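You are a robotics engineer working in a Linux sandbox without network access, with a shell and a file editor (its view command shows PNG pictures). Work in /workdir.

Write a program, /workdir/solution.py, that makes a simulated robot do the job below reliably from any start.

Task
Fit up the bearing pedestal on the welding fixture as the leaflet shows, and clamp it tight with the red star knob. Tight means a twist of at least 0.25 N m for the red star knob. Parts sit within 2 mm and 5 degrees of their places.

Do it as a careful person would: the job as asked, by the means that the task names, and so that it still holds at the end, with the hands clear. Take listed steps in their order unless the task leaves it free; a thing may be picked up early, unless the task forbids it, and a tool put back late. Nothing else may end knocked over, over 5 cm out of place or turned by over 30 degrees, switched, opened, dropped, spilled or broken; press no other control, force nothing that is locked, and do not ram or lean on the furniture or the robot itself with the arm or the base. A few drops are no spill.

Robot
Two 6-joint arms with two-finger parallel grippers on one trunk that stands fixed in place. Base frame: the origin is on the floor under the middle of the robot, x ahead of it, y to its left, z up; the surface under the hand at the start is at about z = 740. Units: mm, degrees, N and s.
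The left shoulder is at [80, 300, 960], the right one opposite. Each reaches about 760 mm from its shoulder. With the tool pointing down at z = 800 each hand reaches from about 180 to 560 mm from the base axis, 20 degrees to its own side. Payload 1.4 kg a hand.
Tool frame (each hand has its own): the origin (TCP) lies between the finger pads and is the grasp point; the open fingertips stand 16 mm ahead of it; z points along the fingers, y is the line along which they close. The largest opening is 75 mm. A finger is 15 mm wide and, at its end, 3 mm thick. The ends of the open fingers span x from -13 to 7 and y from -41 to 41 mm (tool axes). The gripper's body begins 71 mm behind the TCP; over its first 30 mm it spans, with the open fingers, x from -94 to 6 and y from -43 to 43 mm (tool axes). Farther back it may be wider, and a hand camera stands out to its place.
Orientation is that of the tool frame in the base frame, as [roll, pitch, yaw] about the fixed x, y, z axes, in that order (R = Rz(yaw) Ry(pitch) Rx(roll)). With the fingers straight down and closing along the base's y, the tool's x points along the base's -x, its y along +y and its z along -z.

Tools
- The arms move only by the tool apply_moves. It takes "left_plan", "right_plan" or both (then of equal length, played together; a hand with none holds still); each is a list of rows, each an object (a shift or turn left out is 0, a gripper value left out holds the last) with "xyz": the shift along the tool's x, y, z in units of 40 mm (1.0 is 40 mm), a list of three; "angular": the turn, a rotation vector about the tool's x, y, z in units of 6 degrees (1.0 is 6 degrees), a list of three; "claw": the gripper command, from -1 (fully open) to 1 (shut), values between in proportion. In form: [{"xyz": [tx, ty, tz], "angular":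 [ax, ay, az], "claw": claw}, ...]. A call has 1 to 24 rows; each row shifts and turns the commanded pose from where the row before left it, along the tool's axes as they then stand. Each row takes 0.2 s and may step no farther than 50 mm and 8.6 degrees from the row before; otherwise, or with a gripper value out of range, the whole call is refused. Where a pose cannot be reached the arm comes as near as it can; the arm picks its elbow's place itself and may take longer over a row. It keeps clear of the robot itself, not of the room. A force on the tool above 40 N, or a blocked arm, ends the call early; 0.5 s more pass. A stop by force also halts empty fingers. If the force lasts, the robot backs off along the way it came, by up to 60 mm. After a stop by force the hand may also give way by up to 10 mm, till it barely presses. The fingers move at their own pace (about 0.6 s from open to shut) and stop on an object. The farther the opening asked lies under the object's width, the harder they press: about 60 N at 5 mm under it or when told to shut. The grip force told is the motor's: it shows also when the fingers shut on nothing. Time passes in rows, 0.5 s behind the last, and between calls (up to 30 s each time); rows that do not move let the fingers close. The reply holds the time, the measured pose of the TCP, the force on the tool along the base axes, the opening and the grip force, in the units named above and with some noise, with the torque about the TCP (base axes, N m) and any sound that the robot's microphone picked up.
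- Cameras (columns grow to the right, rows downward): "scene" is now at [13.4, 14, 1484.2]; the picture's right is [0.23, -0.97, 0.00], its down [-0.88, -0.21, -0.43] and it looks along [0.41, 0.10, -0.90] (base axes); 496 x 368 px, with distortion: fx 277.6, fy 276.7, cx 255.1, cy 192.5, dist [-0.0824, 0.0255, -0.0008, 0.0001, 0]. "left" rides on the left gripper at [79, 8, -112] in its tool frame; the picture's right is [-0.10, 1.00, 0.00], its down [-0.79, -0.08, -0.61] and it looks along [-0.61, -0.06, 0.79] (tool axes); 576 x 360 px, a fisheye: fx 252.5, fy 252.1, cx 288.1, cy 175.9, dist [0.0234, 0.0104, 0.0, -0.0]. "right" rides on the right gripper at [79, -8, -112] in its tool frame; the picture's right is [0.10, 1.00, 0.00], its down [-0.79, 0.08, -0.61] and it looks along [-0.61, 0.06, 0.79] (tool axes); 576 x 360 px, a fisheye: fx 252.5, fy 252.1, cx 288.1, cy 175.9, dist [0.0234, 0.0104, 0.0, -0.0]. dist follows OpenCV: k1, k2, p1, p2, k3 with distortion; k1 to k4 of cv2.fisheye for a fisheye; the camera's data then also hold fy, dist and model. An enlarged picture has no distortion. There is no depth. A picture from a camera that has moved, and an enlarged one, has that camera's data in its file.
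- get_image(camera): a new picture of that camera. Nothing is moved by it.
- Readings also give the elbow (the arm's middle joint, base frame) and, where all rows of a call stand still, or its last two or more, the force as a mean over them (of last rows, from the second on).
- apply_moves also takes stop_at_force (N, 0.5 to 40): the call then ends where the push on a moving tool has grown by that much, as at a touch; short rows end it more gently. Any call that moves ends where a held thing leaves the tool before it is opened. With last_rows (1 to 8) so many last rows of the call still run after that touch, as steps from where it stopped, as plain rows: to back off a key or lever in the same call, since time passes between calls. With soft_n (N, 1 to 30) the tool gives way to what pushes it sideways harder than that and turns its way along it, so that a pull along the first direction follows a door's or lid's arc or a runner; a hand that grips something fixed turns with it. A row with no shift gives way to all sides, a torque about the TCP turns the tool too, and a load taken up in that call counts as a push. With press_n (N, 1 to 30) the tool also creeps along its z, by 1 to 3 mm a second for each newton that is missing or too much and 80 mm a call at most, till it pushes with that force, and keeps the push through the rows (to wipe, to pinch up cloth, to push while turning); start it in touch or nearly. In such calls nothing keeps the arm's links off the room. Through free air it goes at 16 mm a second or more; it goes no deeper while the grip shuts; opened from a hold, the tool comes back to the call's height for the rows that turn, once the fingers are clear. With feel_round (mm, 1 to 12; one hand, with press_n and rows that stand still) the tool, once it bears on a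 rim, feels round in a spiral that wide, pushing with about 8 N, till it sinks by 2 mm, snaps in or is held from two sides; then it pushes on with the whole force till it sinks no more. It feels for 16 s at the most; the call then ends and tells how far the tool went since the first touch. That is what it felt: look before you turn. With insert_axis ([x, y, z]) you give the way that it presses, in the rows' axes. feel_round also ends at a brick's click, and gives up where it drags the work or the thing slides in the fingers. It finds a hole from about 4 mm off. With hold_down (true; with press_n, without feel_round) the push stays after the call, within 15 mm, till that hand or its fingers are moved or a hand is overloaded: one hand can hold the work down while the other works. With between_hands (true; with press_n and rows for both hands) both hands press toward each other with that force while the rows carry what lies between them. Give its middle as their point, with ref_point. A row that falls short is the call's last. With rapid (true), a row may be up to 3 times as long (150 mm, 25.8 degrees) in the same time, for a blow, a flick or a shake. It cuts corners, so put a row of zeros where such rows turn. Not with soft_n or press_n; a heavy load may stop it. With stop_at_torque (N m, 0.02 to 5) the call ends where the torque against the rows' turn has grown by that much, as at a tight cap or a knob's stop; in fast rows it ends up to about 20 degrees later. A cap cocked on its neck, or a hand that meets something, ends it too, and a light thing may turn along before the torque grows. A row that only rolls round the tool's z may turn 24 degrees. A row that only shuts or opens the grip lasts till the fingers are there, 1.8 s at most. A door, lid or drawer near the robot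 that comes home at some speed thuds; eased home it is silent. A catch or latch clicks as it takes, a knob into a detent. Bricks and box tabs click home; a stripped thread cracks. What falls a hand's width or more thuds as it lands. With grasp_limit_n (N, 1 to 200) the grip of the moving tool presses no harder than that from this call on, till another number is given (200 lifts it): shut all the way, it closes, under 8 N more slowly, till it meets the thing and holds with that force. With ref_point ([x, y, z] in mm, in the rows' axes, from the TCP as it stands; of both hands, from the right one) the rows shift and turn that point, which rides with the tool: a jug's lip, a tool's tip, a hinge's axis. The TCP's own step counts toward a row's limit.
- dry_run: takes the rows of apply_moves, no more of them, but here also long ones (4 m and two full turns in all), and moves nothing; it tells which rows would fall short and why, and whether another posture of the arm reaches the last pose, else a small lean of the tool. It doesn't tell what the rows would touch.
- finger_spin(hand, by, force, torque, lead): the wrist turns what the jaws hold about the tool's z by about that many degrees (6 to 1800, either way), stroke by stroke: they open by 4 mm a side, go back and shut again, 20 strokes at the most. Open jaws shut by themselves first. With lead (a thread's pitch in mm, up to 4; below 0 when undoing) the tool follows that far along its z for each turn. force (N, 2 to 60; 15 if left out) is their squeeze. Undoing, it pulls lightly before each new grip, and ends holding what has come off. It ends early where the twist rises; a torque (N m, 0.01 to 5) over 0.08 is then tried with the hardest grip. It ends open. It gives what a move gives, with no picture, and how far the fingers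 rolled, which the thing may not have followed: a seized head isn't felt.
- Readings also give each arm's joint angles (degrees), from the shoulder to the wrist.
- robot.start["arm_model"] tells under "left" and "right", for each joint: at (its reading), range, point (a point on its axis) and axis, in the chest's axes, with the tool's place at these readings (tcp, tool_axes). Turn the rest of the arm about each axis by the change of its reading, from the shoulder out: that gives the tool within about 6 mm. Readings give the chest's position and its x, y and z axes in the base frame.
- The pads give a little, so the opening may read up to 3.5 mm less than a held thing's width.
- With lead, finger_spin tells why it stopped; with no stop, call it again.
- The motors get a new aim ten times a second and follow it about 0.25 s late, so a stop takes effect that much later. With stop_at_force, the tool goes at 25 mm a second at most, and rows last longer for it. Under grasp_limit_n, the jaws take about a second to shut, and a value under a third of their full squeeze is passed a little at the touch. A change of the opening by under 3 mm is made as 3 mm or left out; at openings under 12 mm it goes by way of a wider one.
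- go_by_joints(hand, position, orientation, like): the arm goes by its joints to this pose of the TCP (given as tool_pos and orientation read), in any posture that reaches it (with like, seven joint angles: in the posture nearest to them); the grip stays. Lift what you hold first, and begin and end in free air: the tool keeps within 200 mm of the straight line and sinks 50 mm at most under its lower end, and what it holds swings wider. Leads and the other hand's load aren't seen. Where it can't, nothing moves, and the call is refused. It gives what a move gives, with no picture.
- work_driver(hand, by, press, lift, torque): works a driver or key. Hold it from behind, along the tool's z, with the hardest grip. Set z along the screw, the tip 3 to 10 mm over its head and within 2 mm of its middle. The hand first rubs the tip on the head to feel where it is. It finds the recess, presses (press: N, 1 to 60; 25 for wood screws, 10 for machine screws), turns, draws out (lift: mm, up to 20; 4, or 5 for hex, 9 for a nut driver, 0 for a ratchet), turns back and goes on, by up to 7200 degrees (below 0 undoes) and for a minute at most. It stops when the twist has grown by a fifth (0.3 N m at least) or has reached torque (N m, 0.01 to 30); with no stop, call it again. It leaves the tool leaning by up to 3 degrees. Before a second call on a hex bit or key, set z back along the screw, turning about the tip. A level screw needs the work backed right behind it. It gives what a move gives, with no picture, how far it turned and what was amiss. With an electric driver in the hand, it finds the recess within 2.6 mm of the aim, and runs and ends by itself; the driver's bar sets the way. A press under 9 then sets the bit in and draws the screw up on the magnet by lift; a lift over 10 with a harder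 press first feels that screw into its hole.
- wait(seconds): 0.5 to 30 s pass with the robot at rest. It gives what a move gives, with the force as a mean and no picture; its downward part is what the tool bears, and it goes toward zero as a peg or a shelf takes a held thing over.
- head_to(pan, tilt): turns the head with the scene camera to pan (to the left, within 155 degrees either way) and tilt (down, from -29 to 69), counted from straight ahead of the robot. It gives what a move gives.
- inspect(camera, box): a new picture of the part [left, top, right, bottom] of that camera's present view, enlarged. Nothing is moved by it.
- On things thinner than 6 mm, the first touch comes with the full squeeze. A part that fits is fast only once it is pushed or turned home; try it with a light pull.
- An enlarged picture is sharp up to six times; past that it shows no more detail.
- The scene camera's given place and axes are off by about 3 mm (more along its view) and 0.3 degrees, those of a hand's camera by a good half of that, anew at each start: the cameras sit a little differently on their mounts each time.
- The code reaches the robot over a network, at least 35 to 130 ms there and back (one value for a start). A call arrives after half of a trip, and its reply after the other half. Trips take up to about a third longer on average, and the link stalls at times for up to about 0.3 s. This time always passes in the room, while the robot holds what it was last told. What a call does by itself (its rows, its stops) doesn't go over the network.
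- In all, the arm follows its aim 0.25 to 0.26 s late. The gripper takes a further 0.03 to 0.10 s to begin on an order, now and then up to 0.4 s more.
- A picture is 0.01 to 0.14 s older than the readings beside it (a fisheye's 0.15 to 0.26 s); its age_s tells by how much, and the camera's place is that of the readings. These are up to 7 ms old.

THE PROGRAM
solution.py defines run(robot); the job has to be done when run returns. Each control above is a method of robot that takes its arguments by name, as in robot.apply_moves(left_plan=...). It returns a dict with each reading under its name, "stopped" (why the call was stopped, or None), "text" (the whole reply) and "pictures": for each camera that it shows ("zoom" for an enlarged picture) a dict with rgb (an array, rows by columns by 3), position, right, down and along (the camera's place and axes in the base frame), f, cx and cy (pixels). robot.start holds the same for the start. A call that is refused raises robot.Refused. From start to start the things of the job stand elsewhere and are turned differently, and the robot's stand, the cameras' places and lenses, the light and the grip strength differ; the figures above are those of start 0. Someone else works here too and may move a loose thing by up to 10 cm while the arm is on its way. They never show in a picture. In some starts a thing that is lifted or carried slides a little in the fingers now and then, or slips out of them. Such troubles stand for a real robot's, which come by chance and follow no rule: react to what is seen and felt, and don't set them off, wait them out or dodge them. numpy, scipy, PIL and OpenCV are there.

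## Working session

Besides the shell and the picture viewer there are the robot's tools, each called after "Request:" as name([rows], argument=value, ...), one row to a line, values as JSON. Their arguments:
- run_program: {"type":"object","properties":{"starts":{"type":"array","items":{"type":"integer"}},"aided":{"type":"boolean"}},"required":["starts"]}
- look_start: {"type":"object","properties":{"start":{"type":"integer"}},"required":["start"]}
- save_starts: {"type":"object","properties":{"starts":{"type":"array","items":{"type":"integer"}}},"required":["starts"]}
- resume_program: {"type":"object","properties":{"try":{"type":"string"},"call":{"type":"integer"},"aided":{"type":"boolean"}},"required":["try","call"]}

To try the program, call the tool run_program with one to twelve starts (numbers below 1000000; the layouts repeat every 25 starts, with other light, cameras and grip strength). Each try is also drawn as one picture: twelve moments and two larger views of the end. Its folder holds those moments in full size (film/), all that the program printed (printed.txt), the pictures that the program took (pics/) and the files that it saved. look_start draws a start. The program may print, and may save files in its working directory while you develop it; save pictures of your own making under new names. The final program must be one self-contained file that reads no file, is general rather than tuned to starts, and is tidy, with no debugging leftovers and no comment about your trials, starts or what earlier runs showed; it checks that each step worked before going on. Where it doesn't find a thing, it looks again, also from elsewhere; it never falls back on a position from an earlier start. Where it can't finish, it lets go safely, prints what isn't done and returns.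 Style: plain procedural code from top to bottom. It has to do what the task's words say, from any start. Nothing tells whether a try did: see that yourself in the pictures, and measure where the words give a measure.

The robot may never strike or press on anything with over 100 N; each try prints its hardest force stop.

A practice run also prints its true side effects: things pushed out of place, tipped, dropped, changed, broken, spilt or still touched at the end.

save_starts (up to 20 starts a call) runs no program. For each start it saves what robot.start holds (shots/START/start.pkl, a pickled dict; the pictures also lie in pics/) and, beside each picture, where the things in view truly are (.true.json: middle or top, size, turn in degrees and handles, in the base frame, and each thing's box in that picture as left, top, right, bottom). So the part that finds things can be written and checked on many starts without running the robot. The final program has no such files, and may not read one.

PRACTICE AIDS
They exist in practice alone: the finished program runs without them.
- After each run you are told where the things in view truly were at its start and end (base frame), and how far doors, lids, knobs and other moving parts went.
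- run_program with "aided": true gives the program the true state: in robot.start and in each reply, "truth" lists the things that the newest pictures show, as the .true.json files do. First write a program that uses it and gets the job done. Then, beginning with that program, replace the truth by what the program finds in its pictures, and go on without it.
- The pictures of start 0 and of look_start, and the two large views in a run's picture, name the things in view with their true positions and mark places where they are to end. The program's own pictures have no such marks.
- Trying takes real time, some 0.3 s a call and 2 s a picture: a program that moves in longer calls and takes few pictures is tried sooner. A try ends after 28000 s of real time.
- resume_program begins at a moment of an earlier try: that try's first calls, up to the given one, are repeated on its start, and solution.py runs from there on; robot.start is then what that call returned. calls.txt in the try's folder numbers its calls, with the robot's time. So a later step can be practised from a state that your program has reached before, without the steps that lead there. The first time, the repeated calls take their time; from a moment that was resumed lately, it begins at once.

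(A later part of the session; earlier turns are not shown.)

```bash
cd /workdir/dev; cat kin.py track.py find.py
```

```text
# ---------------------------------------------------------------- the arms

SIDE = {"left": 1.0, "right": -1.0}
OTHER = {"left": "right", "right": "left"}
UPPER_ARM, FOREARM, ELBOW_BEND, WRIST_LINK = 264.0, 252.2, 13.74, 74.0
WRIST_TO_TCP = np.array([44.0, 0.0, 166.7])
JOINT_LOW = np.array([-148.0, -88.0, 2.0, -88.0, 2.0, -118.0])
JOINT_HIGH = np.array([173.0, 118.0, 175.0, 88.0, 178.0, 118.0])
DOWN = np.diag([-1.0, 1.0, -1.0])


def tool_pose(p, yaw=0.0, tilt=0.0):
    """Fingers down and closing level, swung by tilt towards the heading yaw."""
    return pose(p, turn((0, 0, yaw)) @ turn((0, -tilt, 0)) @ DOWN)


def tipped(hand, T, angle):
    """Poses (..., 4, 4) tipped about their origins, so that what points down swings away from the shoulder."""
    out = T[..., :3, 3] - (60.0, 300.0 * SIDE[hand], 0.0)
    turns = unit(np.cross(out, (0, 0, 1))) * np.asarray(angle)[..., None]
    R = Rotation.from_rotvec(turns.reshape(-1, 3), degrees=True).as_matrix().reshape(*turns.shape, 3)
    T = np.array(np.broadcast_to(T, (*turns.shape[:-1], 4, 4)))
    T[..., :3, :3] = R @ T[..., :3, :3]
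    return T


def joints_for(hand, T, offsets=0.0):
    """Joint readings for tool poses (..., 4, 4), and how many degrees they keep from their limits."""
    R, side = T[..., :3, :3], SIDE[hand]
    wrist = T[..., :3, 3] - R @ WRIST_TO_TCP - (60.0, 300.0 * side, 960.0)
    swing = np.arctan2(wrist[..., 1], wrist[..., 0])
    out = np.stack([np.cos(swing), np.sin(swing), 0 * swing], -1)
    left = np.stack([-np.sin(swing), np.cos(swing), 0 * swing], -1)
    z = R[..., 2]
    pitch = np.pi - np.arctan2((z * out).sum(-1), -z[..., 2])
    lean = np.arcsin(np.clip((z * left).sum(-1), -1, 1))
    roll = np.arctan2(-(R[..., 0] * left).sum(-1), (R[..., 1] * left).sum(-1))
    r = np.hypot(wrist[..., 0], wrist[..., 1]) - 20.0 - WRIST_LINK * np.sin(pitch)
    h = wrist[..., 2] - WRIST_LINK * np.cos(pitch)
    c = (r * r + h * h - UPPER_ARM**2 - FOREARM**2) / (2 * UPPER_ARM * FOREARM)
    bend = np.arccos(np.clip(c, -1, 0.985))
    shoulder = np.arctan2(r, h) - np.arctan2(FOREARM * np.sin(bend), UPPER_ARM + FOREARM * np.cos(bend))
    q = np.degrees(np.stack([-side * swing, shoulder, bend, pitch - shoulder - bend, side * lean, side * roll], -1))
    q += np.subtract((0, 0, ELBOW_BEND, -ELBOW_BEND, 90, 0), offsets)
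    stretch = np.degrees(bend) - 21 - 200 * np.maximum(c - 0.985, 0)
    # A hand that is rolled sideways meets the forearm before the wrist reaches its end.
    fold = JOINT_HIGH[3] - np.interp(np.abs(q[..., 5]), (50, 65), (0, 10)) - q[..., 3]
    return q, np.min([np.minimum(q - JOINT_LOW, JOINT_HIGH - q).min(-1), stretch, fold], 0)


def tool_at(hand, q):
    """The tool's pose at these joint angles."""
    side = SIDE[hand]
    links = [((60, 300 * side, 960), (0, 0, -side), q[0]), ((20, 0, 0), (0, 1, 0), q[1]),
             ((0, 0, UPPER_ARM), (0, 1, 0), q[2] - ELBOW_BEND), ((0, 0, FOREARM), (0, 1, 0), q[3] + ELBOW_BEND),
             ((0, 0, WRIST_LINK), (-side, 0, 0), q[4] - 90), ((0, 0, 0), (0, 0, -side), q[5])]
    T = np.eye(4)
    for shift, axis, angle in links:
        T = T @ pose(shift, turn(np.multiply(axis, angle)))
    return T @ pose(WRIST_TO_TCP)


# ---------------------------------------------------------------- the gripper, in the tool's frame

# Sections of a finger from its tip back: z, the span in x, and the span in y outside the opening.
FINGER = np.array([[16, -4.2, 6.1, 0.0, 2.7], [12, -7.7, 6.4, 0.0, 3.3], [2, -16.5, 6.6, 0.0, 5.0],
                   [-10, -27.8, 6.4, 0.8, 7.2], [-25, -40.9, 6.8, 1.6, 12.9], [-42, -56.1, 6.9, 2.6, 20.0],
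                   [-56, -92.0, 8.0, 3.0, 25.0]])
# Boxes round the carriage, the body, the camera's stalk, the camera and the wrist: x, y and z spans.
HAND_BOXES = [((-96, 11), (-63, 63), (-87, -56)), ((-75, -13), (-31, 31), (-150, -87)),
              ((-13, 70), (-14, 14), (-126, -110)), ((69, 97), (-22, 22), (-131, -102)),
              ((-135, 0), (-50, 50), (-240, -150))]
CARRIAGE = [prism(oblong(103, 124, -42.5), -85, -58)]


def fingers(opening):
    solids = []
    for side in (1, -1):
        cuts = [np.column_stack([[x0, x1, x1, x0], side * (opening / 2 + np.array([y0, y0, y1, y1]))])[::side]
                for _, x0, x1, y0, y1 in FINGER]
        solids += [prism(cuts[k + 1], FINGER[k + 1, 0], FINGER[k, 0], tapered=cuts[k], rims=(0, k == 0))
                   for k in range(len(cuts) - 1)]
    return solids


def finger_section(z):
    return [np.interp(-z, -FINGER[:, 0], column) for column in FINGER.T[1:]]


@functools.cache
def hand_points(opening):
    """Points all over the gripper, for testing what it would touch."""
    points = []
    for z in np.arange(16, -57, -4):
        x0, x1, y0, y1 = finger_section(z)
        points += [(x, side * (opening / 2 + y), z)
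                   for x in np.linspace(x0, x1, int((x1 - x0) / 8) + 3) for y in (y0, y1) for side in (1, -1)]
    for box, spacing in zip(HAND_BOXES, (7.5, 12, 10, 10, 25)):
        axes = [np.linspace(a, b, int((b - a) / spacing) + 2) for a, b in box]
        block = np.stack(np.meshgrid(*axes), -1).reshape(-1, 3)
        points += list(block[((block == block.min(0)) | (block == block.max(0)))[:, [0, 2]].any(1)])
    return np.array(points, np.float32)
# ---------------------------------------------------------------- keeping track
# One Kalman filter holds where the things are and how each arm's readings err: the set of its
# base, the offsets of its joints, and a small rest that changes as it moves. The fixture, as
# the scene camera first shows it, defines the frame.

BASE_DOUBT = [9, 7, 5, 0.7, 0.7, 0.9]
JOINT_DOUBT = [0.8, 0.8, 1.0, 2.5, 2.5, 3.0]
REST_DOUBT = np.array([0.8, 0.8, 0.8, 0.2, 0.2, 0.2])
BACKLASH = np.array([0.155, 0.05, 0.015, 0.03, 0.1, 0.055])
FIT_DOUBT = np.diag([0.12, 0.12, 0.12, 0.08, 0.08, 0.08]) ** 2
SLOT = {hand: slice(18 * k, 18 * k + 18) for k, hand in enumerate(SIDE)}
SLOT.update({name: slice(36 + 6 * k, 42 + 6 * k) for k, name in enumerate(THINGS)})

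arms = {}
where = {}
last_seen = {}
doubt = np.zeros((36 + 6 * len(THINGS),) * 2)


def set_doubt(name, spread):
    doubt[SLOT[name]] = doubt[:, SLOT[name]] = 0
    doubt[SLOT[name], SLOT[name]] = spread


def roundly(name, spread):
    """The covariance without the turn that does not show on a round thing."""
    keep = np.r_[np.ones(5), PERIOD[name] > 0]
    return spread * np.outer(keep, keep)


def believe(name, T, spread):
    """Notes a thing's pose: in the tool's frame while a hand holds it."""
    where[name] = T
    set_doubt(name, roundly(name, spread))


def forget(name):
    """Notes that a part is no longer where it was thought to be."""
    last_seen[name] = middle_of(name, place_of(name))
    del where[name]
    for arm in arms.values():
        if arm["holds"] == name:
            arm["holds"] = None


def reading_in(reply, hand):
    return pose(reply[hand + "_tool_pos"], Rotation.from_euler("xyz", reply[hand + "_orientation"], degrees=True).as_matrix())


def begin_tracking(start):
    where.clear()
    for hand in SIDE:
        reading = reading_in(start, hand)
        mount = inv(reading) @ camera_pose(start["pictures"][hand])
        arms[hand] = dict(joints=joints_for(hand, reading)[0], error=np.zeros(18), mount=mount,
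                          lens=start["pictures"][hand], holds=None, parked=False, aim=None, slack=np.zeros(6))
        set_doubt(hand, np.diag(np.r_[BASE_DOUBT, JOINT_DOUBT, REST_DOUBT]) ** 2)
    take_in(start)


def take_in(reply, ways=None):
    """Notes a reply's readings; ways holds the joint readings that a hand was led through."""
    for hand, arm in arms.items():
        q = joints_for(hand, reading_in(reply, hand))[0]
        way = (ways or {}).get(hand, [q])
        for step in np.diff([arm["joints"], *(way + (q - way[-1]))], axis=0):
            arm["slack"] = np.clip(arm["slack"] - step, -BACKLASH, BACKLASH)
        kept = np.exp(-norm(q - arm["joints"]) / 40 - 0.03)
        rest = slice(SLOT[hand].stop - 6, SLOT[hand].stop)
        arm["error"][12:] *= kept
        doubt[rest] *= kept
        doubt[:, rest] *= kept
        doubt[rest, rest] += np.diag((1 - kept**2) * REST_DOUBT**2)
        arm.update(joints=q, opening=reply[hand + "_opening"], torque=np.array(reply[hand + "_torque"]),
                   force=np.array(reply.get(hand + "_mean force", reply[hand + "_ft_force"])))


def base_error(hand, error):
    shoulder = pose((60, 300 * SIDE[hand], 960))
    return nudged(shoulder, error[:6]) @ inv(shoulder)


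def true_tool(hand, q=None, error=None):
    """Where the tool truly is at these joint readings; by default at the present ones."""
    q = arms[hand]["joints"] + arms[hand]["slack"] if q is None else q
    error = arms[hand]["error"] if error is None else error
    return nudged(base_error(hand, error) @ tool_at(hand, q + error[6:12]), error[12:])


def joints_to_reach(hand, T):
    """Joint readings that truly bring the tool to these poses, and their room to the limits."""
    error = arms[hand]["error"]
    return joints_for(hand, inv(base_error(hand, error)) @ T @ inv(nudged(np.eye(4), error[12:])), error[6:12])


def true_camera(hand, error=None):
    return true_tool(hand, error=error) @ arms[hand]["mount"]


def place_of(name):
    for hand, arm in arms.items():
        if arm["holds"] == name:
            return true_tool(hand) @ where[name]
    return where[name]


def outline_of(name, T, margin=0.0):
    P = carry(T, np.vstack([corners_of(solid) for solid in MODEL[name]]))
    return np.vstack([P + d for d in margin * np.vstack([np.eye(3), -np.eye(3)])])


def middle_of(name, T):
    P = outline_of(name, FLAT)
    return carry(T, (P.min(0) + P.max(0)) / 2)


def solids_except(*names):
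    return [solid for name in where if name not in names for solid in placed(MODEL[name], place_of(name))]


def fittings():
    return placed(FITTINGS, where["fixture"]) if "fixture" in where else []


def screens_for(name, eye):
    """Everything that may hide a thing, in the frame of a camera."""
    hands = [solid for hand, arm in arms.items() if not arm["parked"]
             for solid in placed(fingers(arm["opening"]) + CARRIAGE, true_tool(hand))]
    return placed(solids_except(name) + hands + STAND, inv(eye))


def shown(hand, name, eye, screens):
    """The part of a thing's edges that a hand's camera would see from there."""
    seen_as = inv(eye) @ place_of(name)
    free, whole = (len(visible_edges(arms[hand]["lens"], MODEL[name], seen_as, s, margin=m)[0])
                   for s, m in ((screens, 3), ((), -1000)))
    return free / max(whole, 1)


def observe(hand, name, pics, upset=None, least=0.5):
    """Fits a thing in a hand camera's pictures and updates the filter. Tells whether it is there; None if hidden.

    upset is the covariance of a move that it may have made unseen, and least the share of its edges that must show."""
    arm, eye = arms[hand], true_camera(hand)
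    guess, screens = inv(eye) @ place_of(name), screens_for(name, eye)
    if shown(hand, name, eye, screens) < 0.15:
        return None
    H = np.zeros((6, len(doubt)))
    H[:, SLOT[name]] = np.eye(6)
    if arm["holds"] != name:
        H[:, SLOT[hand]] = np.transpose([100 * step_between(guess, inv(true_camera(hand, arm["error"] + d)) @ where[name])
                                         for d in 0.01 * np.eye(18)])
    spread, moved = H @ doubt @ H.T + FIT_DOUBT, np.zeros((6, 6))
    seen_as, info, share = locate(pics, MODEL[name], guess, spread, screens)
    for scale, fair in ((1, 1.0), (4, 0.68)):
        if upset is not None and share < fair:
            again = locate(pics, MODEL[name], guess, spread + scale * roundly(name, upset), screens)
            if again[2] > share + 0.02 * scale:
                (seen_as, info, share), moved = again, scale * roundly(name, upset)
    say('  see', hand, name, round(share, 2), step_between(guess, seen_as), 'UP' * int(moved.any()), hush=len(pics) < 2)
    if share < least:
        return False
    spread += moved
    doubt[SLOT[name], SLOT[name]] += moved
    gain = doubt @ H.T @ np.linalg.inv(spread)
    change = gain @ step_between(guess, seen_as)
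    doubt[:] -= gain @ (spread - np.linalg.inv(np.linalg.inv(spread) + info)) @ gain.T
    for other in arms:
        arms[other]["error"] += change[SLOT[other]]
    for other in where:
        where[other] = nudged(where[other], change[SLOT[other]])
    return True
# ---------------------------------------------------------------- finding things on the table


def corners_of(solid):
    return solid["edges"][:, :6].reshape(-1, 3)


def size_of(model):
    return np.ptp(np.vstack([corners_of(solid) for solid in model]), axis=0).max()


def stitched(tiles, f=900.0):
    """Enlarged pictures from one place, joined into one."""
    rims = np.array([[(u - t["cx"]) / t["f"], (v - t["cy"]) / t["f"]]
                     for t in tiles for u, v in ((0, 0), t["rgb"].shape[1::-1])]) * f
    low, size = rims.min(0), np.ptp(rims, axis=0).astype(int)
    rgb = np.zeros((size[1], size[0], 3), np.uint8)
    for t in tiles:
        k = f / t["f"]
        shift = np.array([[k, 0, -k * t["cx"] - low[0]], [0, k, -k * t["cy"] - low[1]]])
        cv2.warpAffine(t["rgb"], shift, tuple(size), rgb, cv2.INTER_LINEAR, cv2.BORDER_TRANSPARENT)
    return dict(rgb=rgb, f=f, cx=-low[0], cy=-low[1])


def likeness(pic, colour):
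    """How much each pixel looks like that colour, taking the commonest one for the table's grey."""
    if "hues" not in pic:
        filled = pic["rgb"].any(2)
        logs = (np.log(channel + np.float32(4)) for channel in cv2.split(cv2.blur(pic["rgb"], (3, 3))))
        red, green, blue = (log - np.median(log[filled]) for log in logs)
        pic["hues"] = red - green, green - blue, green
    return np.exp(-0.5 * sum(((hue - mean) / spread) ** 2 for hue, mean, spread in zip(pic["hues"], *colour)))


def uncovered(pic, screens):
    """Mask of the pixels that these solids, given in the camera's frame, leave free."""
    free = np.ones(pic["rgb"].shape[:2], np.uint8)
    for P in map(corners_of, screens):
        if P[:, 2].min() > 10:
            cv2.fillConvexPoly(free, cv2.convexHull(np.round(project(pic, P)).astype(np.int32)), 0)
    return free


def height_at(heights, P):
    i, j = ((P[..., k] - MAP_CORNER[k] + 0.5).astype(int).clip(0, MAP_SIZE[k] - 1) for k in (0, 1))
    return heights[i, j]


def centred(model, attitude):
    """The model's pose in that attitude with its middle over the origin and its lowest point at height 0."""
    corners = np.vstack([corners_of(solid) for solid in model])
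    x, y, _ = carry(attitude, (corners.min(0) + corners.max(0)) / 2)
    return pose((-x, -y, -carry(attitude, corners)[:, 2].min())) @ attitude


def settled(points, spots, heights, slack):
    """Lets a body down on the map at each spot. Gives its places, and whether it is borne on all sides of its middle."""
    gaps = points[:, 2] - height_at(heights, spots[:, None] + points[:, :2])
    level = np.maximum(-gaps.min(1), TABLE)
    borne = (gaps + level[:, None] < slack).astype(np.float32) @ (points[:, :2] @ circle(1, n=8).T > -4).astype(np.float32)
    return np.column_stack([spots, level]), borne.all(1)


def likely_spots(pic, eye, colour, size, step, area, heights, free):
    """The places in an area where the picture shows edges or that colour."""
    x, y = np.meshgrid(np.arange(*area[0], step), np.arange(*area[1], step))
    P = np.dstack([x, y, x])
    P[..., 2] = height_at(heights, P) + 10
    at = project(pic, carry(inv(eye), P)).astype(np.float32)
    signs = (likeness(pic, colour) + edge_maps(pic, 3).max(0).clip(0) / np.float32(200)) * free
    patch = cv2.GaussianBlur(cv2.remap(signs, at, None, cv2.INTER_LINEAR), (0, 0), size / step / 5).ravel()
    best = np.argsort(-patch)[:8000]
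    return P.reshape(-1, 3)[best[patch[best] > 0.02], :2]


def try_shifts(pic, maps, tint, points, normal, shifts):
    """For each shift of these edge points in the camera's frame: how well they fit, and the tint between them."""
    at = project(pic, points + shifts[:, None])
    u, v = at.mean(1).astype(int).clip(0, np.array(tint.shape[::-1]) - 1).T
    return edge_score(maps, at, normal) + 0.15 * tint[v, u], tint[v, u]


def distinct(finds, size, count):
    """So many of the best finds, each a tuple from its merit to its pose, that differ clearly from one another."""
    kept = []
    for find in sorted(finds, key=lambda find: -find[0]):
        if len(kept) < count and all(norm(gap(find[-1], other[-1]) / np.repeat((size / 4, 20), 3)) > 1 for other in kept):
            kept.append(find)
    return kept


def find(pic, eye, model, colour, period, attitudes, area, heights, screens, free):
    """Fits of a model that rests on the map within an area, the best first: each with its merit and its pose."""
    size = size_of(model)
    step = np.clip(size / 22, 2, 6)
    spots = likely_spots(pic, eye, colour, size, step, area, heights, free)
    maps, tint = edge_maps(pic, round(step)) * (free > 0), cv2.GaussianBlur(likeness(pic, colour) * free, (0, 0), size / 6)
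    span = norm(eye[:3, 3] - (*np.mean(area, 1), TABLE)) * min(size / 60, 1)
    guesses, body = [], edge_points(model, size / 12)
    for attitude in attitudes:
        level, found = abs(attitude[2, 2]) > 0.999, []
        for yaw in np.arange(0, max(period, 1) if level else 360, np.degrees(2.5 * step / size)):
            lying = flat_pose(0, 0, 0, yaw) @ centred(model, attitude)
            places, borne = in_batches(lambda some: settled(carry(lying, body), some, heights, size / 14), spots)
            places = places[borne]
            districts = np.round((places[:, :2] - np.mean(area, 1)) / span) @ (100, 1)
            for here in (places[districts == district] for district in np.unique(districts)):
                seen_as = inv(eye) @ pose(here.mean(0)) @ lying
                points, along = (a[::len(a) // 70 + 1] for a in visible_edges(pic, model, seen_as, (), size / 25, -999)[:2])
                shifts, normal = (here - here.mean(0)) @ eye[:3, :3], across(pic, seen_as, points, along)[1]
                score, strength = in_batches(lambda some: try_shifts(pic, maps, tint, carry(seen_as, points), normal, some), shifts)
                found.append((score.max(), strength[score.argmax()], pose(here[score.argmax()]) @ lying))
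        guesses += distinct(found, size, 4 if len(attitudes) < 9 else 2)
    fits = []
    for _, strength, T in sorted(guesses, key=lambda guess: -guess[0])[:25]:
        tilt = 0.3 if len(attitudes) == 1 else 5
        spread = spread_of((step, step, 1 + tilt / 4), (tilt, tilt, 4), pose(np.mean(body, 0), T[:3, :3].T))
        seen_as, _, share = locate([pic], model, inv(eye) @ T, spread, screens)
        fits.append((share + 0.5 * min(strength, 0.3), eye @ seen_as))
    return sorted(fits, key=lambda fit: -fit[0])
```

```bash
cd /workdir/dev; cat plan.py move.py
```

```text
# ---------------------------------------------------------------- planning

MAP_CORNER, MAP_SIZE = np.array([-200.0, -1000.0]), (1200, 2000)
LIFT = 45.0


def upper_faces(solid):
    """The corners of a solid, or, where its outline stands on end, those of each face that looks up."""
    if abs(solid["into"][2, 2]) > 0.3:
        return [corners_of(solid)]
    e = solid["edges"]
    depth = solid["into"][2, :3] * (solid["hi"][2] - solid["lo"][2] + 0.3)
    rims = e[(e[:, 8] > 0.05) & (np.abs(e[:, 9:12] @ unit(depth)) > 0.99)]
    return [np.array([a, b, a - inward, b - inward])
            for a, b, inward in zip(rims[:, :3], rims[:, 3:6], rims[:, 9:12] * norm(depth))]


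def relief(solids):
    """The height of these solids and the table, in cells of one millimetre."""
    heights = np.full(MAP_SIZE, TABLE, np.float32)
    for P in sorted((face for solid in solids for face in upper_faces(solid)), key=lambda P: P[:, 2].max()):
        cells = np.round(P[:, :2] - MAP_CORNER).astype(np.int32)
        cv2.fillConvexPoly(heights, cv2.convexHull(cells[:, ::-1].copy()), float(P[:, 2].max()))
    return heights


def height_map(*left_out):
    """The height of everything that a hand has to keep clear of."""
    held = [arm["holds"] for arm in arms.values()]
    return relief(solids_except(*left_out, *held) + STAND_BERTH + fittings())


def widened(heights, margin):
    return cv2.dilate(heights, cv2.getStructuringElement(cv2.MORPH_ELLIPSE, (2 * margin + 1, 2 * margin + 1)))


def headroom(heights, poses, points):
    """For each tool pose, how far the lowest of its points keeps above the map."""
    room = []
    for T in np.array_split(poses.astype(np.float32), len(poses) // 500 + 1):
        P = points @ T[:, :3, :3].transpose(0, 2, 1) + T[:, None, :3, 3]
        room.append((P[..., 2] - height_at(heights, P)).min(1))
    return np.concatenate(room)


def grips(at, heading, width, tips, tilts, cost=0.0, plays=(8, 3), rolls=(0,)):
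    """Ways to pinch a part at a point, with the fingertips reaching down to the height tips."""
    z = np.arange(16, -25, -0.5)
    x0, x1 = finger_section(z)[:2]
    outline = np.column_stack([np.r_[x0, x1, np.linspace(x0[0], x1[0], 20)], np.zeros(2 * len(z) + 20), np.r_[z, z, [16] * 20]])
    found = []
    for tilt in tilts:
        swung = carry(tool_pose((0, 0, 0), 0, tilt), outline)
        rise = swung[:, 2].min() + at[2] - tips
        band = swung[np.abs(swung[:, 2] - rise) < 0.6, 0]
        level = tool_pose((-(band.min() + band.max()) / 2, 0, -rise), 0, tilt)
        found += [dict(tool=flat_pose(*at, heading) @ pose(R=turn((roll, 0, 0))) @ level, width=width,
                       opening=min(width + 2 * play, 75), cost=cost + ((tilt - 10) / 25) ** 2 + 0.7 * k + abs(roll) / 2)
                  for k, play in enumerate(plays) for roll in rolls]
    return found


FORWARD, ANY_TILT = range(0, 51, 5), range(-30, 51, 5)
PIN_GRIPS = grips((0, 0, 23), 0, 24, 18.5, FORWARD) + grips((0, 0, 35), 0, 12, 30, FORWARD, 5)
SIDE_PLATE_GRIPS = grips((0, 0, 49), 90, 47, 43.5, FORWARD, plays=(1.2,))
WEB_GRIPS = ([g for tips in (35, 38, 40) for g in grips((0, 0, tips / 2 + 24), 0, 6, tips, ANY_TILT, 3 + (tips - 35) / 4, (3.3,))]
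             + grips((0, 0, 38), 90, 58, 26, ANY_TILT, 0, (6,)))


def plate_grips(offsets):
    return [g for x in offsets for tips, cost, rolls in ((-7, 0, (0, -6, 6)), (1, 2, (0,)))
            for g in grips((x, 0, 3.5), 0, 58, tips, range(-30, 56, 5), cost + abs(x) / 25, (7,), rolls)]


GRIPS = {
    "first pin": PIN_GRIPS, "second pin": PIN_GRIPS, "foot plate": plate_grips((-56, -48, -17, -10, 0, 10, 17, 48, 56)),
    "first side plate": SIDE_PLATE_GRIPS, "second side plate": SIDE_PLATE_GRIPS,
    "first web": WEB_GRIPS, "second web": WEB_GRIPS, "top plate": plate_grips((-10, 0, 10)),
    "boss": grips((0, 0, 15), 0, 34, 7.5, FORWARD) + grips((0, 0, 18), 0, 34, 14, FORWARD, 2),
    "pad": grips((0, 0, 6.5), 0, 40, 2, FORWARD),
    "knob": grips((0, 0, 19.5), 0, 42, 7, FORWARD, plays=(12, 6)) + grips((0, 0, 22), 0, 42, 15, FORWARD, 2, (12, 6)),
}

# Where a part can be pinched, however it lies: a point, the line along which the fingers close,
# the part's width there, and the play that the open fingers get.
X, Y, Z = np.eye(3)
PIN_PINCHES = [((0, 0, 22), X, 24, 7)]
SIDE_PLATE_PINCHES = ([((0, 0, 48), X, 47, 1.2), ((0, 0, 32.2), Z, 53.5, 6)]
                      + [((x, 0, z), Y, 6, 6) for x, z in ((0, 48), (0, 16), (36, 14), (-36, 14), (36, 44), (-36, 44))])
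WEB_PINCHES = ([((0, 0, 36), X, 58, 6), ((0, 0, 14), X, 58, 6), ((0, 0, 24), Z, 48, 6)]
               + [((x, 0, z), Y, 6, 6) for x, z in ((0, 38), (0, 10), (20, 36), (-20, 36))])
PINCHES = {
    "first pin": PIN_PINCHES, "second pin": PIN_PINCHES,
    "foot plate": ([((x, 0, 3), Y, 58, 6) for x in (-52, -12, 12, 52)]
                   + [((x, y, 3), Z, 6, 6) for x in (-52, 0, 52) for y in (-20, 20)]),
    "first side plate": SIDE_PLATE_PINCHES, "second side plate": SIDE_PLATE_PINCHES,
    "first web": WEB_PINCHES, "second web": WEB_PINCHES,
    "top plate": ([((x, 0, 3), Y, 58, 6) for x in (-25, 0, 25)] + [((x, 0, 3), X, 32, 3) for x in (-24, 24)]
                  + [((x, y, 3), Z, 6, 6) for x in (-28, 28) for y in (-18, 18)]),
    "boss": [((0, 0, 14), X, 34, 7), ((0, 0, 14), X, 34, 2.5)],
    "pad": [((0, 0, 6), X, 40, 7), ((0, 0, 6), X, 40, 2.5)],
    "knob": [((0, 0, 20), turn((0, 0, angle)) @ X, 42.5 if angle % 60 == 30 else 46, play)
             for angle in (0, 15, 30, 45, 60, 90, 120, 150) for play in (7, 2.5)],
}


LOOSE_TILTS = (-40, -35, -25, -10, 5, 20, 30, 35, 40, 45, 50, 55)


def loose_grips(name, T, slips=((0, 0, 0, 0),)):
    """Grips on a part that lies as in the pose T. Each slip shifts them along the part (mm) and turns them a little."""
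    up, found = T[2, :3], []
    for at, line, width, play in (pinch for pinch in PINCHES[name] if abs(pinch[1] @ up) < 0.4):
        x = unit(np.cross(line, up))
        frame = pose(at, np.column_stack([x, line, np.cross(x, line)]))
        choice = [g for heading in (0, 180) for depth, cost in ((8, 2), (4.5, 2.5), (2, 3.5), (0.5, 5))
                  for g in grips((0, 0, 0), heading, width, -depth, LOOSE_TILTS, cost + 3 / play, (play,))]
        for shift, *angles in slips:
            slipped = nudged(frame, (shift, 0, 0, *angles))
            found += [dict(g, tool=slipped @ g["tool"], cost=g["cost"] + abs(shift) + norm(angles) / 2) for g in choice]
    return found


def from_above(name, T, options):
    """Those grips on a part in the pose T to which the fingers can come straight down."""
    return [g for g in options if not hidden(MODEL[name], 1e4 * T[2, :3], carry(g["tool"], hand_points(g["opening"]))).any()]


# The heights over its seat at which a part meets a rim that it has to get past.
RIMS = {"first pin": [16.6], "second pin": [16.6], "foot plate": [STUD_TOP - 10, 17.4], "first side plate": [5.5],
        "second side plate": [5.5], "first web": [48, 23.8], "second web": [48, 23.8], "top plate": [STUD_TOP - 64, 5.5],
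        "boss": [STUD_TOP - 64.7, 5.5], "pad": [STUD_TOP - 86.5], "knob": [STUD_TOP - 96.4]}
# The parts that guide another one, from a height over its seat downward.
SIDE_PLATES = {"first side plate": 48, "second side plate": 48}
HOSTS = {"first side plate": {"foot plate": 6}, "second side plate": {"foot plate": 6}, "first web": SIDE_PLATES,
         "second web": SIDE_PLATES, "top plate": SIDE_PLATES, "boss": {"top plate": 6}}

ALL_ROUND = np.array([flat_pose(0, 0, 0, yaw) for yaw in range(0, 360, 10)])
# Tool poses at which something went wrong.
balked = []


def alike(name):
    """The turns that leave a part looking the same."""
    return ALL_ROUND[::PERIOD[name] // 10 or 1]


def nearest_turn(name, T, to):
    """Of the ways in which a part fits into the place T, the one nearest to another pose."""
    return min(T @ (ALL_ROUND if name == "knob" else alike(name)), key=lambda U: norm(gap(U, to)))


def clearance_maps(name):
    heights = height_map(name)
    return widened(heights, 1), widened(heights, 6)


def access(hand, part_poses, options, rise, maps, tip=8.0):
    """The cost of each grip on the part in each of its poses: infinite where the hand cannot get there.

    The hand must also reach the pose that is higher by rise, for which it may tip by some degrees."""
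    if len(part_poses) > 1 and len(part_poses) * len(options) > 60000:
        return np.vstack([access(hand, half, options, rise, maps, tip) for half in np.array_split(part_poses, 2)])
    held = np.reshape([g["tool"] for g in options], (-1, 4, 4))
    slant, upward = (part_poses[:, 2, :3] @ held[:, :3, k].T for k in (1, 2))
    i, j = np.nonzero((np.abs(slant) < 0.41) & (upward < -0.45))
    tools = part_poses[i] @ held[j]
    upright, leaning = (joints_to_reach(hand, tipped(hand, raised(tools, rise), a))[1] for a in (0.0, tip))
    room = np.minimum(joints_to_reach(hand, tools)[1], np.maximum(upright, np.minimum(leaning, 2.1)))
    cost = np.where(room > 2, 12 / (np.abs(room) + 2) + np.clip(2 - upright, 0, 30) / 10 + 20 * slant[i, j] ** 2, np.inf)
    for T in balked:
        cost += 3 * (norm(tools[:, :3] - T[:3], axis=1) @ (3, 3, 3, 0.03) < 2)
    openings = np.array([g["opening"] for g in options])[j]
    for opening, (heights, girth, fine) in itertools.product(set(openings), zip(maps, (1.0, 1.1), (np.inf, 1.5))):
        k = np.isfinite(cost) & (openings == opening)
        cost[k] += np.where(headroom(heights, tools[k], hand_points(opening) * np.float32([girth, 1, 1])) > 0.4, 0, fine)
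    costs = np.full(slant.shape, np.inf)
    costs[i, j] = cost
    return costs


def seat_access(hand, name, options, maps):
    """The poses that a part may have in its seat, and the cost of each grip there."""
    seats = where["fixture"] @ SEATS[name] @ (ALL_ROUND if name == "knob" else alike(name))
    cost = access(hand, seats, options, RIMS[name][0] + 10, maps, 8.0 if name in ("foot plate", "top plate") else 1.5)
    if name == "knob":
        cost = np.max([np.roll(cost, k, 0) for k in range(7)], 0)
    return seats, cost + 4.0 * (np.arange(len(options)) >= len(GRIPS[name]))


def best_transfer(name, options, maps, stop=None):
    """The cheapest way for one hand to take a part to its seat, or to a stop on the way, without letting go."""
    best = dict(cost=np.inf)
    turns = alike(name)
    for hand in SIDE:
        take = access(hand, where[name] @ turns, options, LIFT, maps)
        if stop is None:
            targets, put = seat_access(hand, name, options, maps)
        else:
            targets, put = stop, access(hand, stop, options, LIFT, maps)
        total = take.min(0) + put.min(0) + [g["cost"] for g in options]
        k = total.argmin()
        if total[k] < best["cost"]:
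            turned = turns[take[:, k].argmin()]
            best = dict(options[k], cost=total[k], hand=hand, tool=turned @ options[k]["tool"],
                        target=targets[put[:, k].argmin()] @ inv(turned), direct=stop is None)
    return best


def home_of(name):
    """A plate's own place in its holder, in a list that is empty for other parts."""
    return [where[holder] @ HOMES[holder][name] for holder in HOMES if name in HOMES[holder] and holder in where]


def bare_spots(name, heights):
    """Places on the table, well spread, where there is most room for a part."""
    radius = size_of(MODEL[name]) * 0.6
    room = cv2.distanceTransform((heights <= TABLE).astype(np.uint8), cv2.DIST_L2, 5)
    spots = carry(where["fixture"], [(x, y, 0) for x in range(-420, 421, 10) for y in np.arange(radius - 270, 150 - radius, 10)])
    spots = spots[(height_at(room, spots) > radius + 10) & (spots[:, 0] > 250) & (spots[:, 0] < 580)]
    chosen = []
    for spot in spots[np.argsort(np.abs(spots[:, 1]) / 20 - height_at(room, spots)), :2]:
        if len(chosen) < 14 and all(norm(spot - other) > 70 for other in chosen):
            chosen.append(spot)
    return chosen


def stands_of(name):
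    """The attitudes in which a part may be set down."""
    return [FLAT] if name in HOMES["rest"] else [FLAT, ROLLED]


def stops_for(name, attitudes, heights):
    """The places where a part can be set down on its way: for each the poses that look alike, and a fee."""
    stops, spots = [(home @ alike(name), 2.0) for home in home_of(name)], bare_spots(name, heights)
    for attitude in attitudes[name in HOMES["rack"]:]:
        level = abs(attitude[2, 2]) > 0.999
        lying = centred(MODEL[name], attitude) @ alike(name)
        lying = lying[np.abs(lying[:, 2, 0]) < 0.01] if PERIOD[name] != 60 or level else lying[::3]
        stops += [(flat_pose(*spot, TABLE, yaw) @ lying, 2.0 if level else 4.0)
                  for spot in spots for yaw in range(0, max(PERIOD[name], 1) if level else 360, 20)]
    return stops


def grips_as_it_lies(name, maps):
    """The best grips that a hand can get on a part where it lies: square ones if there are enough, else skewed ones too."""
    found = []
    for slips in ([(shift, 0, 0, 0) for shift in (0, -3.5, 3.5)],
                  itertools.product([0], (0, -7, 7), (-2, 2), (-3.5, 3.5))):
        options = loose_grips(name, where[name], list(slips))
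        cost = np.min([access(hand, where[name] @ alike(name), options, LIFT, maps) for hand in SIDE], (0, 1))
        found += from_above(name, where[name], list(itertools.compress(options, np.isfinite(cost))))
        if len(found) > 10:
            break
    return found


def plan_transfer(name):
    """How to take a part to its seat, or else to the first of some stops where it gets turned or changes hands."""
    maps = clearance_maps(name)
    best = best_transfer(name, GRIPS[name], maps)
    if best["cost"] < 9:
        return best
    attitudes = stands_of(name) if lean_of(where[name]) > 10 else [FLAT]
    options = GRIPS[name] + grips_as_it_lies(name, maps) + [g for T in attitudes for g in from_above(name, T, loose_grips(name, T))]
    stops, fees = zip(*stops_for(name, attitudes, maps[0]))
    firsts, base = np.cumsum([0, *map(len, stops)])[:-1], np.array([g["cost"] for g in options])
    here = np.array([access(hand, where[name] @ alike(name), options, LIFT, maps).min(0) for hand in SIDE])
    there = np.array([np.minimum.reduceat(access(hand, np.vstack(stops), options, LIFT, maps), firsts) for hand in SIDE])
    onward = np.array([seat_access(hand, name, options, maps)[1].min(0) for hand in SIDE])
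    for _ in range(4):
        to_go = fees + (there + (base + onward)[:, None]).min((0, 2))
        onward = np.minimum(onward, (there + to_go[:, None]).min(1))
    total = to_go + (there + (base + here)[:, None]).min((0, 2))
    best = best_transfer(name, options, maps)
    return best_transfer(name, options, maps, stops[total.argmin()]) if total.min() < best["cost"] else best


def resting_place(hand):
    """Where a hand can set down what it holds, if need be from a finger's length above the table."""
    name = arms[hand]["holds"]
    maps = clearance_maps(name)
    stops = stops_for(name, ATTITUDES[name], maps[0])
    poses, fees = np.vstack([stop for stop, _ in stops]), np.concatenate([[fee] * len(stop) for stop, fee in stops])
    grip = dict(arms[hand]["grip"], tool=inv(where[name]))
    cost = fees + np.minimum(*(access(hand, raised(poses, h), [grip], 20, maps)[:, 0] + h for h in (1, 15)))
    if not np.isfinite(cost.min()):
        raise Setback(f"there is no place to set the {name} down")
    return poses[cost.argmin()]
# ---------------------------------------------------------------- moving and looking

STILL = [{}, {}]
JOINT_STEPS = np.array([6, 4, 4, 6, 7, 8])
# Ways in which a part may have moved unseen: anyhow, and over the edge of its tabs.
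UNSETTLED = spread_of(2.0, 3.0)
LEANING = spread_of(0.1, (6, 0.1, 0.1), pose((0, 0, 5.5)))


def aim_of(hand):
    """The joint readings that the arm would show if nothing held it back."""
    return arms[hand]["joints"] if arms[hand]["aim"] is None else arms[hand]["aim"]


def steer(robot, hand, way, touching=False, **options):
    """Takes the arm's aim through these joint readings and lets it come to rest. Tells why it stopped early."""
    tools = [tool_at(hand, q) for q in [aim_of(hand), *way]]
    steps = [step_between(A, B) for A, B in zip(tools, tools[1:])]
    rows = [{"xyz": (s[:3] / 40).tolist(), "angular": (s[3:] / 6).tolist()} for s in steps]
    for k in range(0, len(rows), 22):
        last = k + 22 >= len(rows)
        try:
            reply = robot.apply_moves(**{hand + "_plan": rows[k:k + 22] + STILL * last}, **options)
        except robot.Refused as refusal:
            raise Setback(f"a move of the {hand} arm was refused") from refusal
        take_in(reply, None if reply["stopped"] else {hand: way[k:k + 22]})
        if reply["stopped"]:
            break
    arms[hand].update(aim=way[-1] if touching and not reply["stopped"] else None, parked=False)
    return reply["stopped"]


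def leaned(hand, T, point=np.eye(4)):
    """A pose for a frame that rides with the tool, tipped outward as far as the arm needs to reach it."""
    tries = tipped(hand, T, np.arange(30.0))
    room = joints_to_reach(hand, tries @ inv(point))[1]
    return tries[np.argmax(np.minimum(room, 2.0) - 0.01 * np.arange(30))]


def line_between(A, B, pace):
    """Poses along a straight line from A to B, so many millimetres apart."""
    d = gap(A, B)
    n = int(max(norm(d[:3]) / pace, norm(d[3:]) / 5)) + 1
    return [shifted(A, d * k / n) for k in range(1, n + 1)]


def line_to(hand, goals, pace):
    """Joint readings that take the arm's aim straight to each goal in turn."""
    corners = [true_tool(hand, aim_of(hand)), *goals]
    poses = [leaned(hand, T) for A, B in zip(corners, corners[1:]) for T in line_between(A, B, pace)]
    return list(joints_to_reach(hand, np.array(poses))[0])


def eased(hand, way, pace=30.0):
    """The way on from the arm's aim, cut into rows that start and end gently."""
    way = np.array([aim_of(hand), *way])
    tools = [tool_at(hand, q) for q in way]
    steps = np.array([gap(A, B) for A, B in zip(tools, tools[1:])])
    effort = np.max([norm(steps[:, :3], axis=1) / pace, norm(steps[:, 3:], axis=1) / 6.5,
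                     (np.abs(np.diff(way, axis=0)) / JOINT_STEPS).max(1)], axis=0)
    done, marks = np.r_[0, np.cumsum(effort + 1e-6)], [0.0]
    while marks[-1] < done[-1]:
        marks.append(marks[-1] + min(1, 0.5 + 0.4 * marks[-1], 0.25 + 0.25 * (done[-1] - marks[-1])))
    return list(np.column_stack([np.interp(marks[1:], done, column) for column in way.T]))


def glide(robot, hand, goal, pace=10.0, touching=False):
    if steer(robot, hand, eased(hand, line_to(hand, [goal], 5), pace), touching):
        raise Setback(f"the {hand} hand met something")


def set_opening(robot, hand, opening, **options):
    take_in(robot.apply_moves(**{hand + "_plan": [{"claw": float(1 - opening / 37.5)}] + STILL}, **options))


def travel(robot, hand, goal, opening=None):
    """Goes straight up, across at a height that clears everything, and straight down to the goal."""
    arm, start = arms[hand], true_tool(hand)
    if opening is None and norm(gap(start, goal)[[0, 1, 3, 4, 5]]) < 12:
        return glide(robot, hand, goal)
    heights = np.maximum(widened(height_map(), 14), TABLE + (50 if len(where) == len(THINGS) else 80))
    points = hand_points(round(max(arm["opening"], opening or 0)))
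    if arm["holds"]:
        e = np.vstack([solid["edges"] for solid in placed(MODEL[arm["holds"]], where[arm["holds"]])])
        points = np.vstack([points, e[:, :3], (e[:, :3] + e[:, 3:6]) / 2])
    crossings = []
    for level in np.arange(min(start[2, 3], goal[2, 3]), 1060, 12):
        up, over = (raised(T, max(level - T[2, 3], 0)) for T in (start, goal))
        ends = [joints_to_reach(hand, leaned(hand, T))[0].clip(JOINT_LOW + 2, JOINT_HIGH - 2) for T in (up, over)]
        way = np.linspace(*ends, int(np.abs(ends[1] - ends[0]).max() / 2) + 2)
        crossings.append((headroom(heights, np.array([true_tool(hand, q) for q in way]), points).min(), up, way))
        if crossings[-1][0] > 18:
            break
    _, up, way = max(crossings, key=lambda crossing: crossing[0])
    if up[2, 3] > start[2, 3] + 3:
        glide(robot, hand, up, 20)
    if opening is not None:
        set_opening(robot, hand, opening)
    if steer(robot, hand, eased(hand, way)):
        raise Setback(f"the {hand} arm was stopped on its way")
    if norm(gap(true_tool(hand), goal)[:3]) > 6:
        glide(robot, hand, goal, 14)


def park(robot, hand):
    if not arms[hand]["parked"]:
        travel(robot, hand, tool_pose((90, 640 * SIDE[hand], 1000), 85 * SIDE[hand], 10))
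        arms[hand]["parked"] = True


def close_up(robot, camera, lens, eye, points):
    """An enlarged picture of these points."""
    uv = project(lens, carry(inv(eye), points))
    size = np.array(lens["rgb"].shape[1::-1]) - 1.0
    middle, half = (uv.min(0) + uv.max(0)) / 2, np.maximum(np.ptp(uv, axis=0) / 2, 45)
    middle = middle.clip(45, size - 45)
    box = np.r_[np.maximum(middle - half, 0), np.minimum(middle + half, size)]
    return robot.inspect(camera=camera, box=box.round().tolist())["pictures"]["zoom"]


def faces(hand, name):
    """Whether a thing is near, and well within the view of that hand's camera."""
    P = carry(inv(true_camera(hand)), place_of(name)[:3, 3])
    return norm(P) < 450 and P[2] > 0.5 * norm(P) and abs(P[1]) < 0.7 * norm(P)


def look(robot, hand, upsets=None, focus=None, least=0.5):
    """Takes pictures with a hand's camera and fits the large things in view, then those named in upsets.

    Each name comes with the way in which the thing may have moved. Tells for each whether it is there."""
    arm = arms[hand]
    for _ in range(2):
        pics = [robot.get_image(camera=hand)["pictures"][hand]]
        found = [observe(hand, name, pics) for name in ("fixture", "rack") if name in where and faces(hand, name)]
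        if any(found) or False not in found:
            break
        take_in(robot.wait(seconds=0.5))
    if not upsets:
        return {}
    if focus is None:
        focus = np.vstack([outline_of(name, place_of(name), 10) for name in upsets])
    pics.insert(0, close_up(robot, hand, arm["lens"], true_camera(hand), focus))
    if arm["holds"] in upsets:
        name = arm["holds"]
        doubt[SLOT[name], SLOT[name]] += roundly(name, spread_of(0.2, (0.3, 0.7, 0.3), inv(where[name])))
    return {name: observe(hand, name, pics, upset, least) for name, upset in upsets.items()}


def level_axes(name, T):
    """The frame, within a thing in the pose T, that lies at its middle and is level."""
    return pose(middle_of(name, FLAT), T[:3, :3].T)


def shoved(name):
    """How a thing may have moved along what it lies on."""
    return spread_of((3, 3, 0.1), (0.1, 0.1, 3), level_axes(name, where[name]))


def sliding(name):
    """How a held part may have moved: slid down, and swung about the line between the fingers."""
    return spread_of((0.7, 0.7, 4), 1.0, level_axes(name, place_of(name))) + spread_of(1.0, (1, 5, 1), inv(where[name]))


def viewpoints(hands, points, solids):
    """Hands and tool poses from which a camera shows most of these points: the best from each of several sides."""
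    spot, heights, views = points.mean(0), widened(height_map(), 15), {}
    for hand, swing, tilt, distance in itertools.product(hands, (0, -60, 60), (0, -20, 20), (110, 150, 200, 260)):
        heading = np.degrees(np.arctan2(spot[1] - 300 * SIDE[hand], spot[0] - 60))
        ahead = pose((0, 0, distance))
        T = leaned(hand, tool_pose(spot, heading + swing, tilt), ahead) @ inv(ahead)
        if joints_to_reach(hand, T)[1] > 1 and headroom(heights, T[None], hand_points(75))[0] > 25:
            eye = T @ arms[hand]["mount"]
            steep = -unit(spot - eye[:3, 3])[2]
            merit = 1 - hidden(solids + STAND, eye[:3, 3], points).mean() - distance / 500 - 2 * abs(steep - 0.93)
            views[hand, swing] = max(views.get((hand, swing), (-np.inf,)), (merit, hand, T), key=lambda view: view[0])
    return [view[1:] for view in sorted(views.values(), key=lambda view: -view[0])]


def take_view(robot, hand, T):
    park(robot, OTHER[hand])
    travel(robot, hand, T, 75)


def make_out(robot, hand, name, upset):
    """Looks at a thing that is not held, if need be from another side. Forgets it if it is not there."""
    if look(robot, hand, {name: upset}, least=0.56)[name]:
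        return
    for _, T in viewpoints([hand], carry(where[name], edge_points(MODEL[name], 10)), solids_except(name))[:2]:
        travel(robot, hand, T)
        if look(robot, hand, {name: upset}, least=0.56)[name]:
            return
    forget(name)
    raise Setback(f"the {name} is not where it was")


def calibrate(robot, hand):
    """Finds the camera's mount from the fingers, and the arm's errors from views of the fixture."""
    arm = arms[hand]
    set_opening(robot, hand, 60)
    shoulder = np.array([60, 300 * SIDE[hand], 950])
    toward = (where["fixture"][:3, 3] - shoulder) * (1, 1, 0)
    heading = np.degrees(np.arctan2(toward[1], toward[0]))
    for k, (back, swing, tilt) in enumerate(((170, 0, 15), (110, -40, 30), (110, 40, 0))):
        spot = shoulder + unit(toward) * min(norm(toward) - back, 420 + 2 * tilt)
        travel(robot, hand, tool_pose(spot, heading + swing, tilt))
        if k == 0:
            tips = carry(true_tool(hand), [(0, -50, 25), (0, 50, 25), (0, -50, -25), (0, 50, -25)])
            pic = close_up(robot, hand, arm["lens"], true_camera(hand), tips)
            seen_as, _, share = locate([pic], fingers(arm["opening"])[:5] + fingers(arm["opening"])[6:11], inv(arm["mount"]),
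                                       spread_of(2.2, 0.12, arm["mount"]), placed(CARRIAGE, inv(arm["mount"])))
            if share > 0.4:
                arm["mount"] = inv(seen_as)
        look(robot, hand)
```

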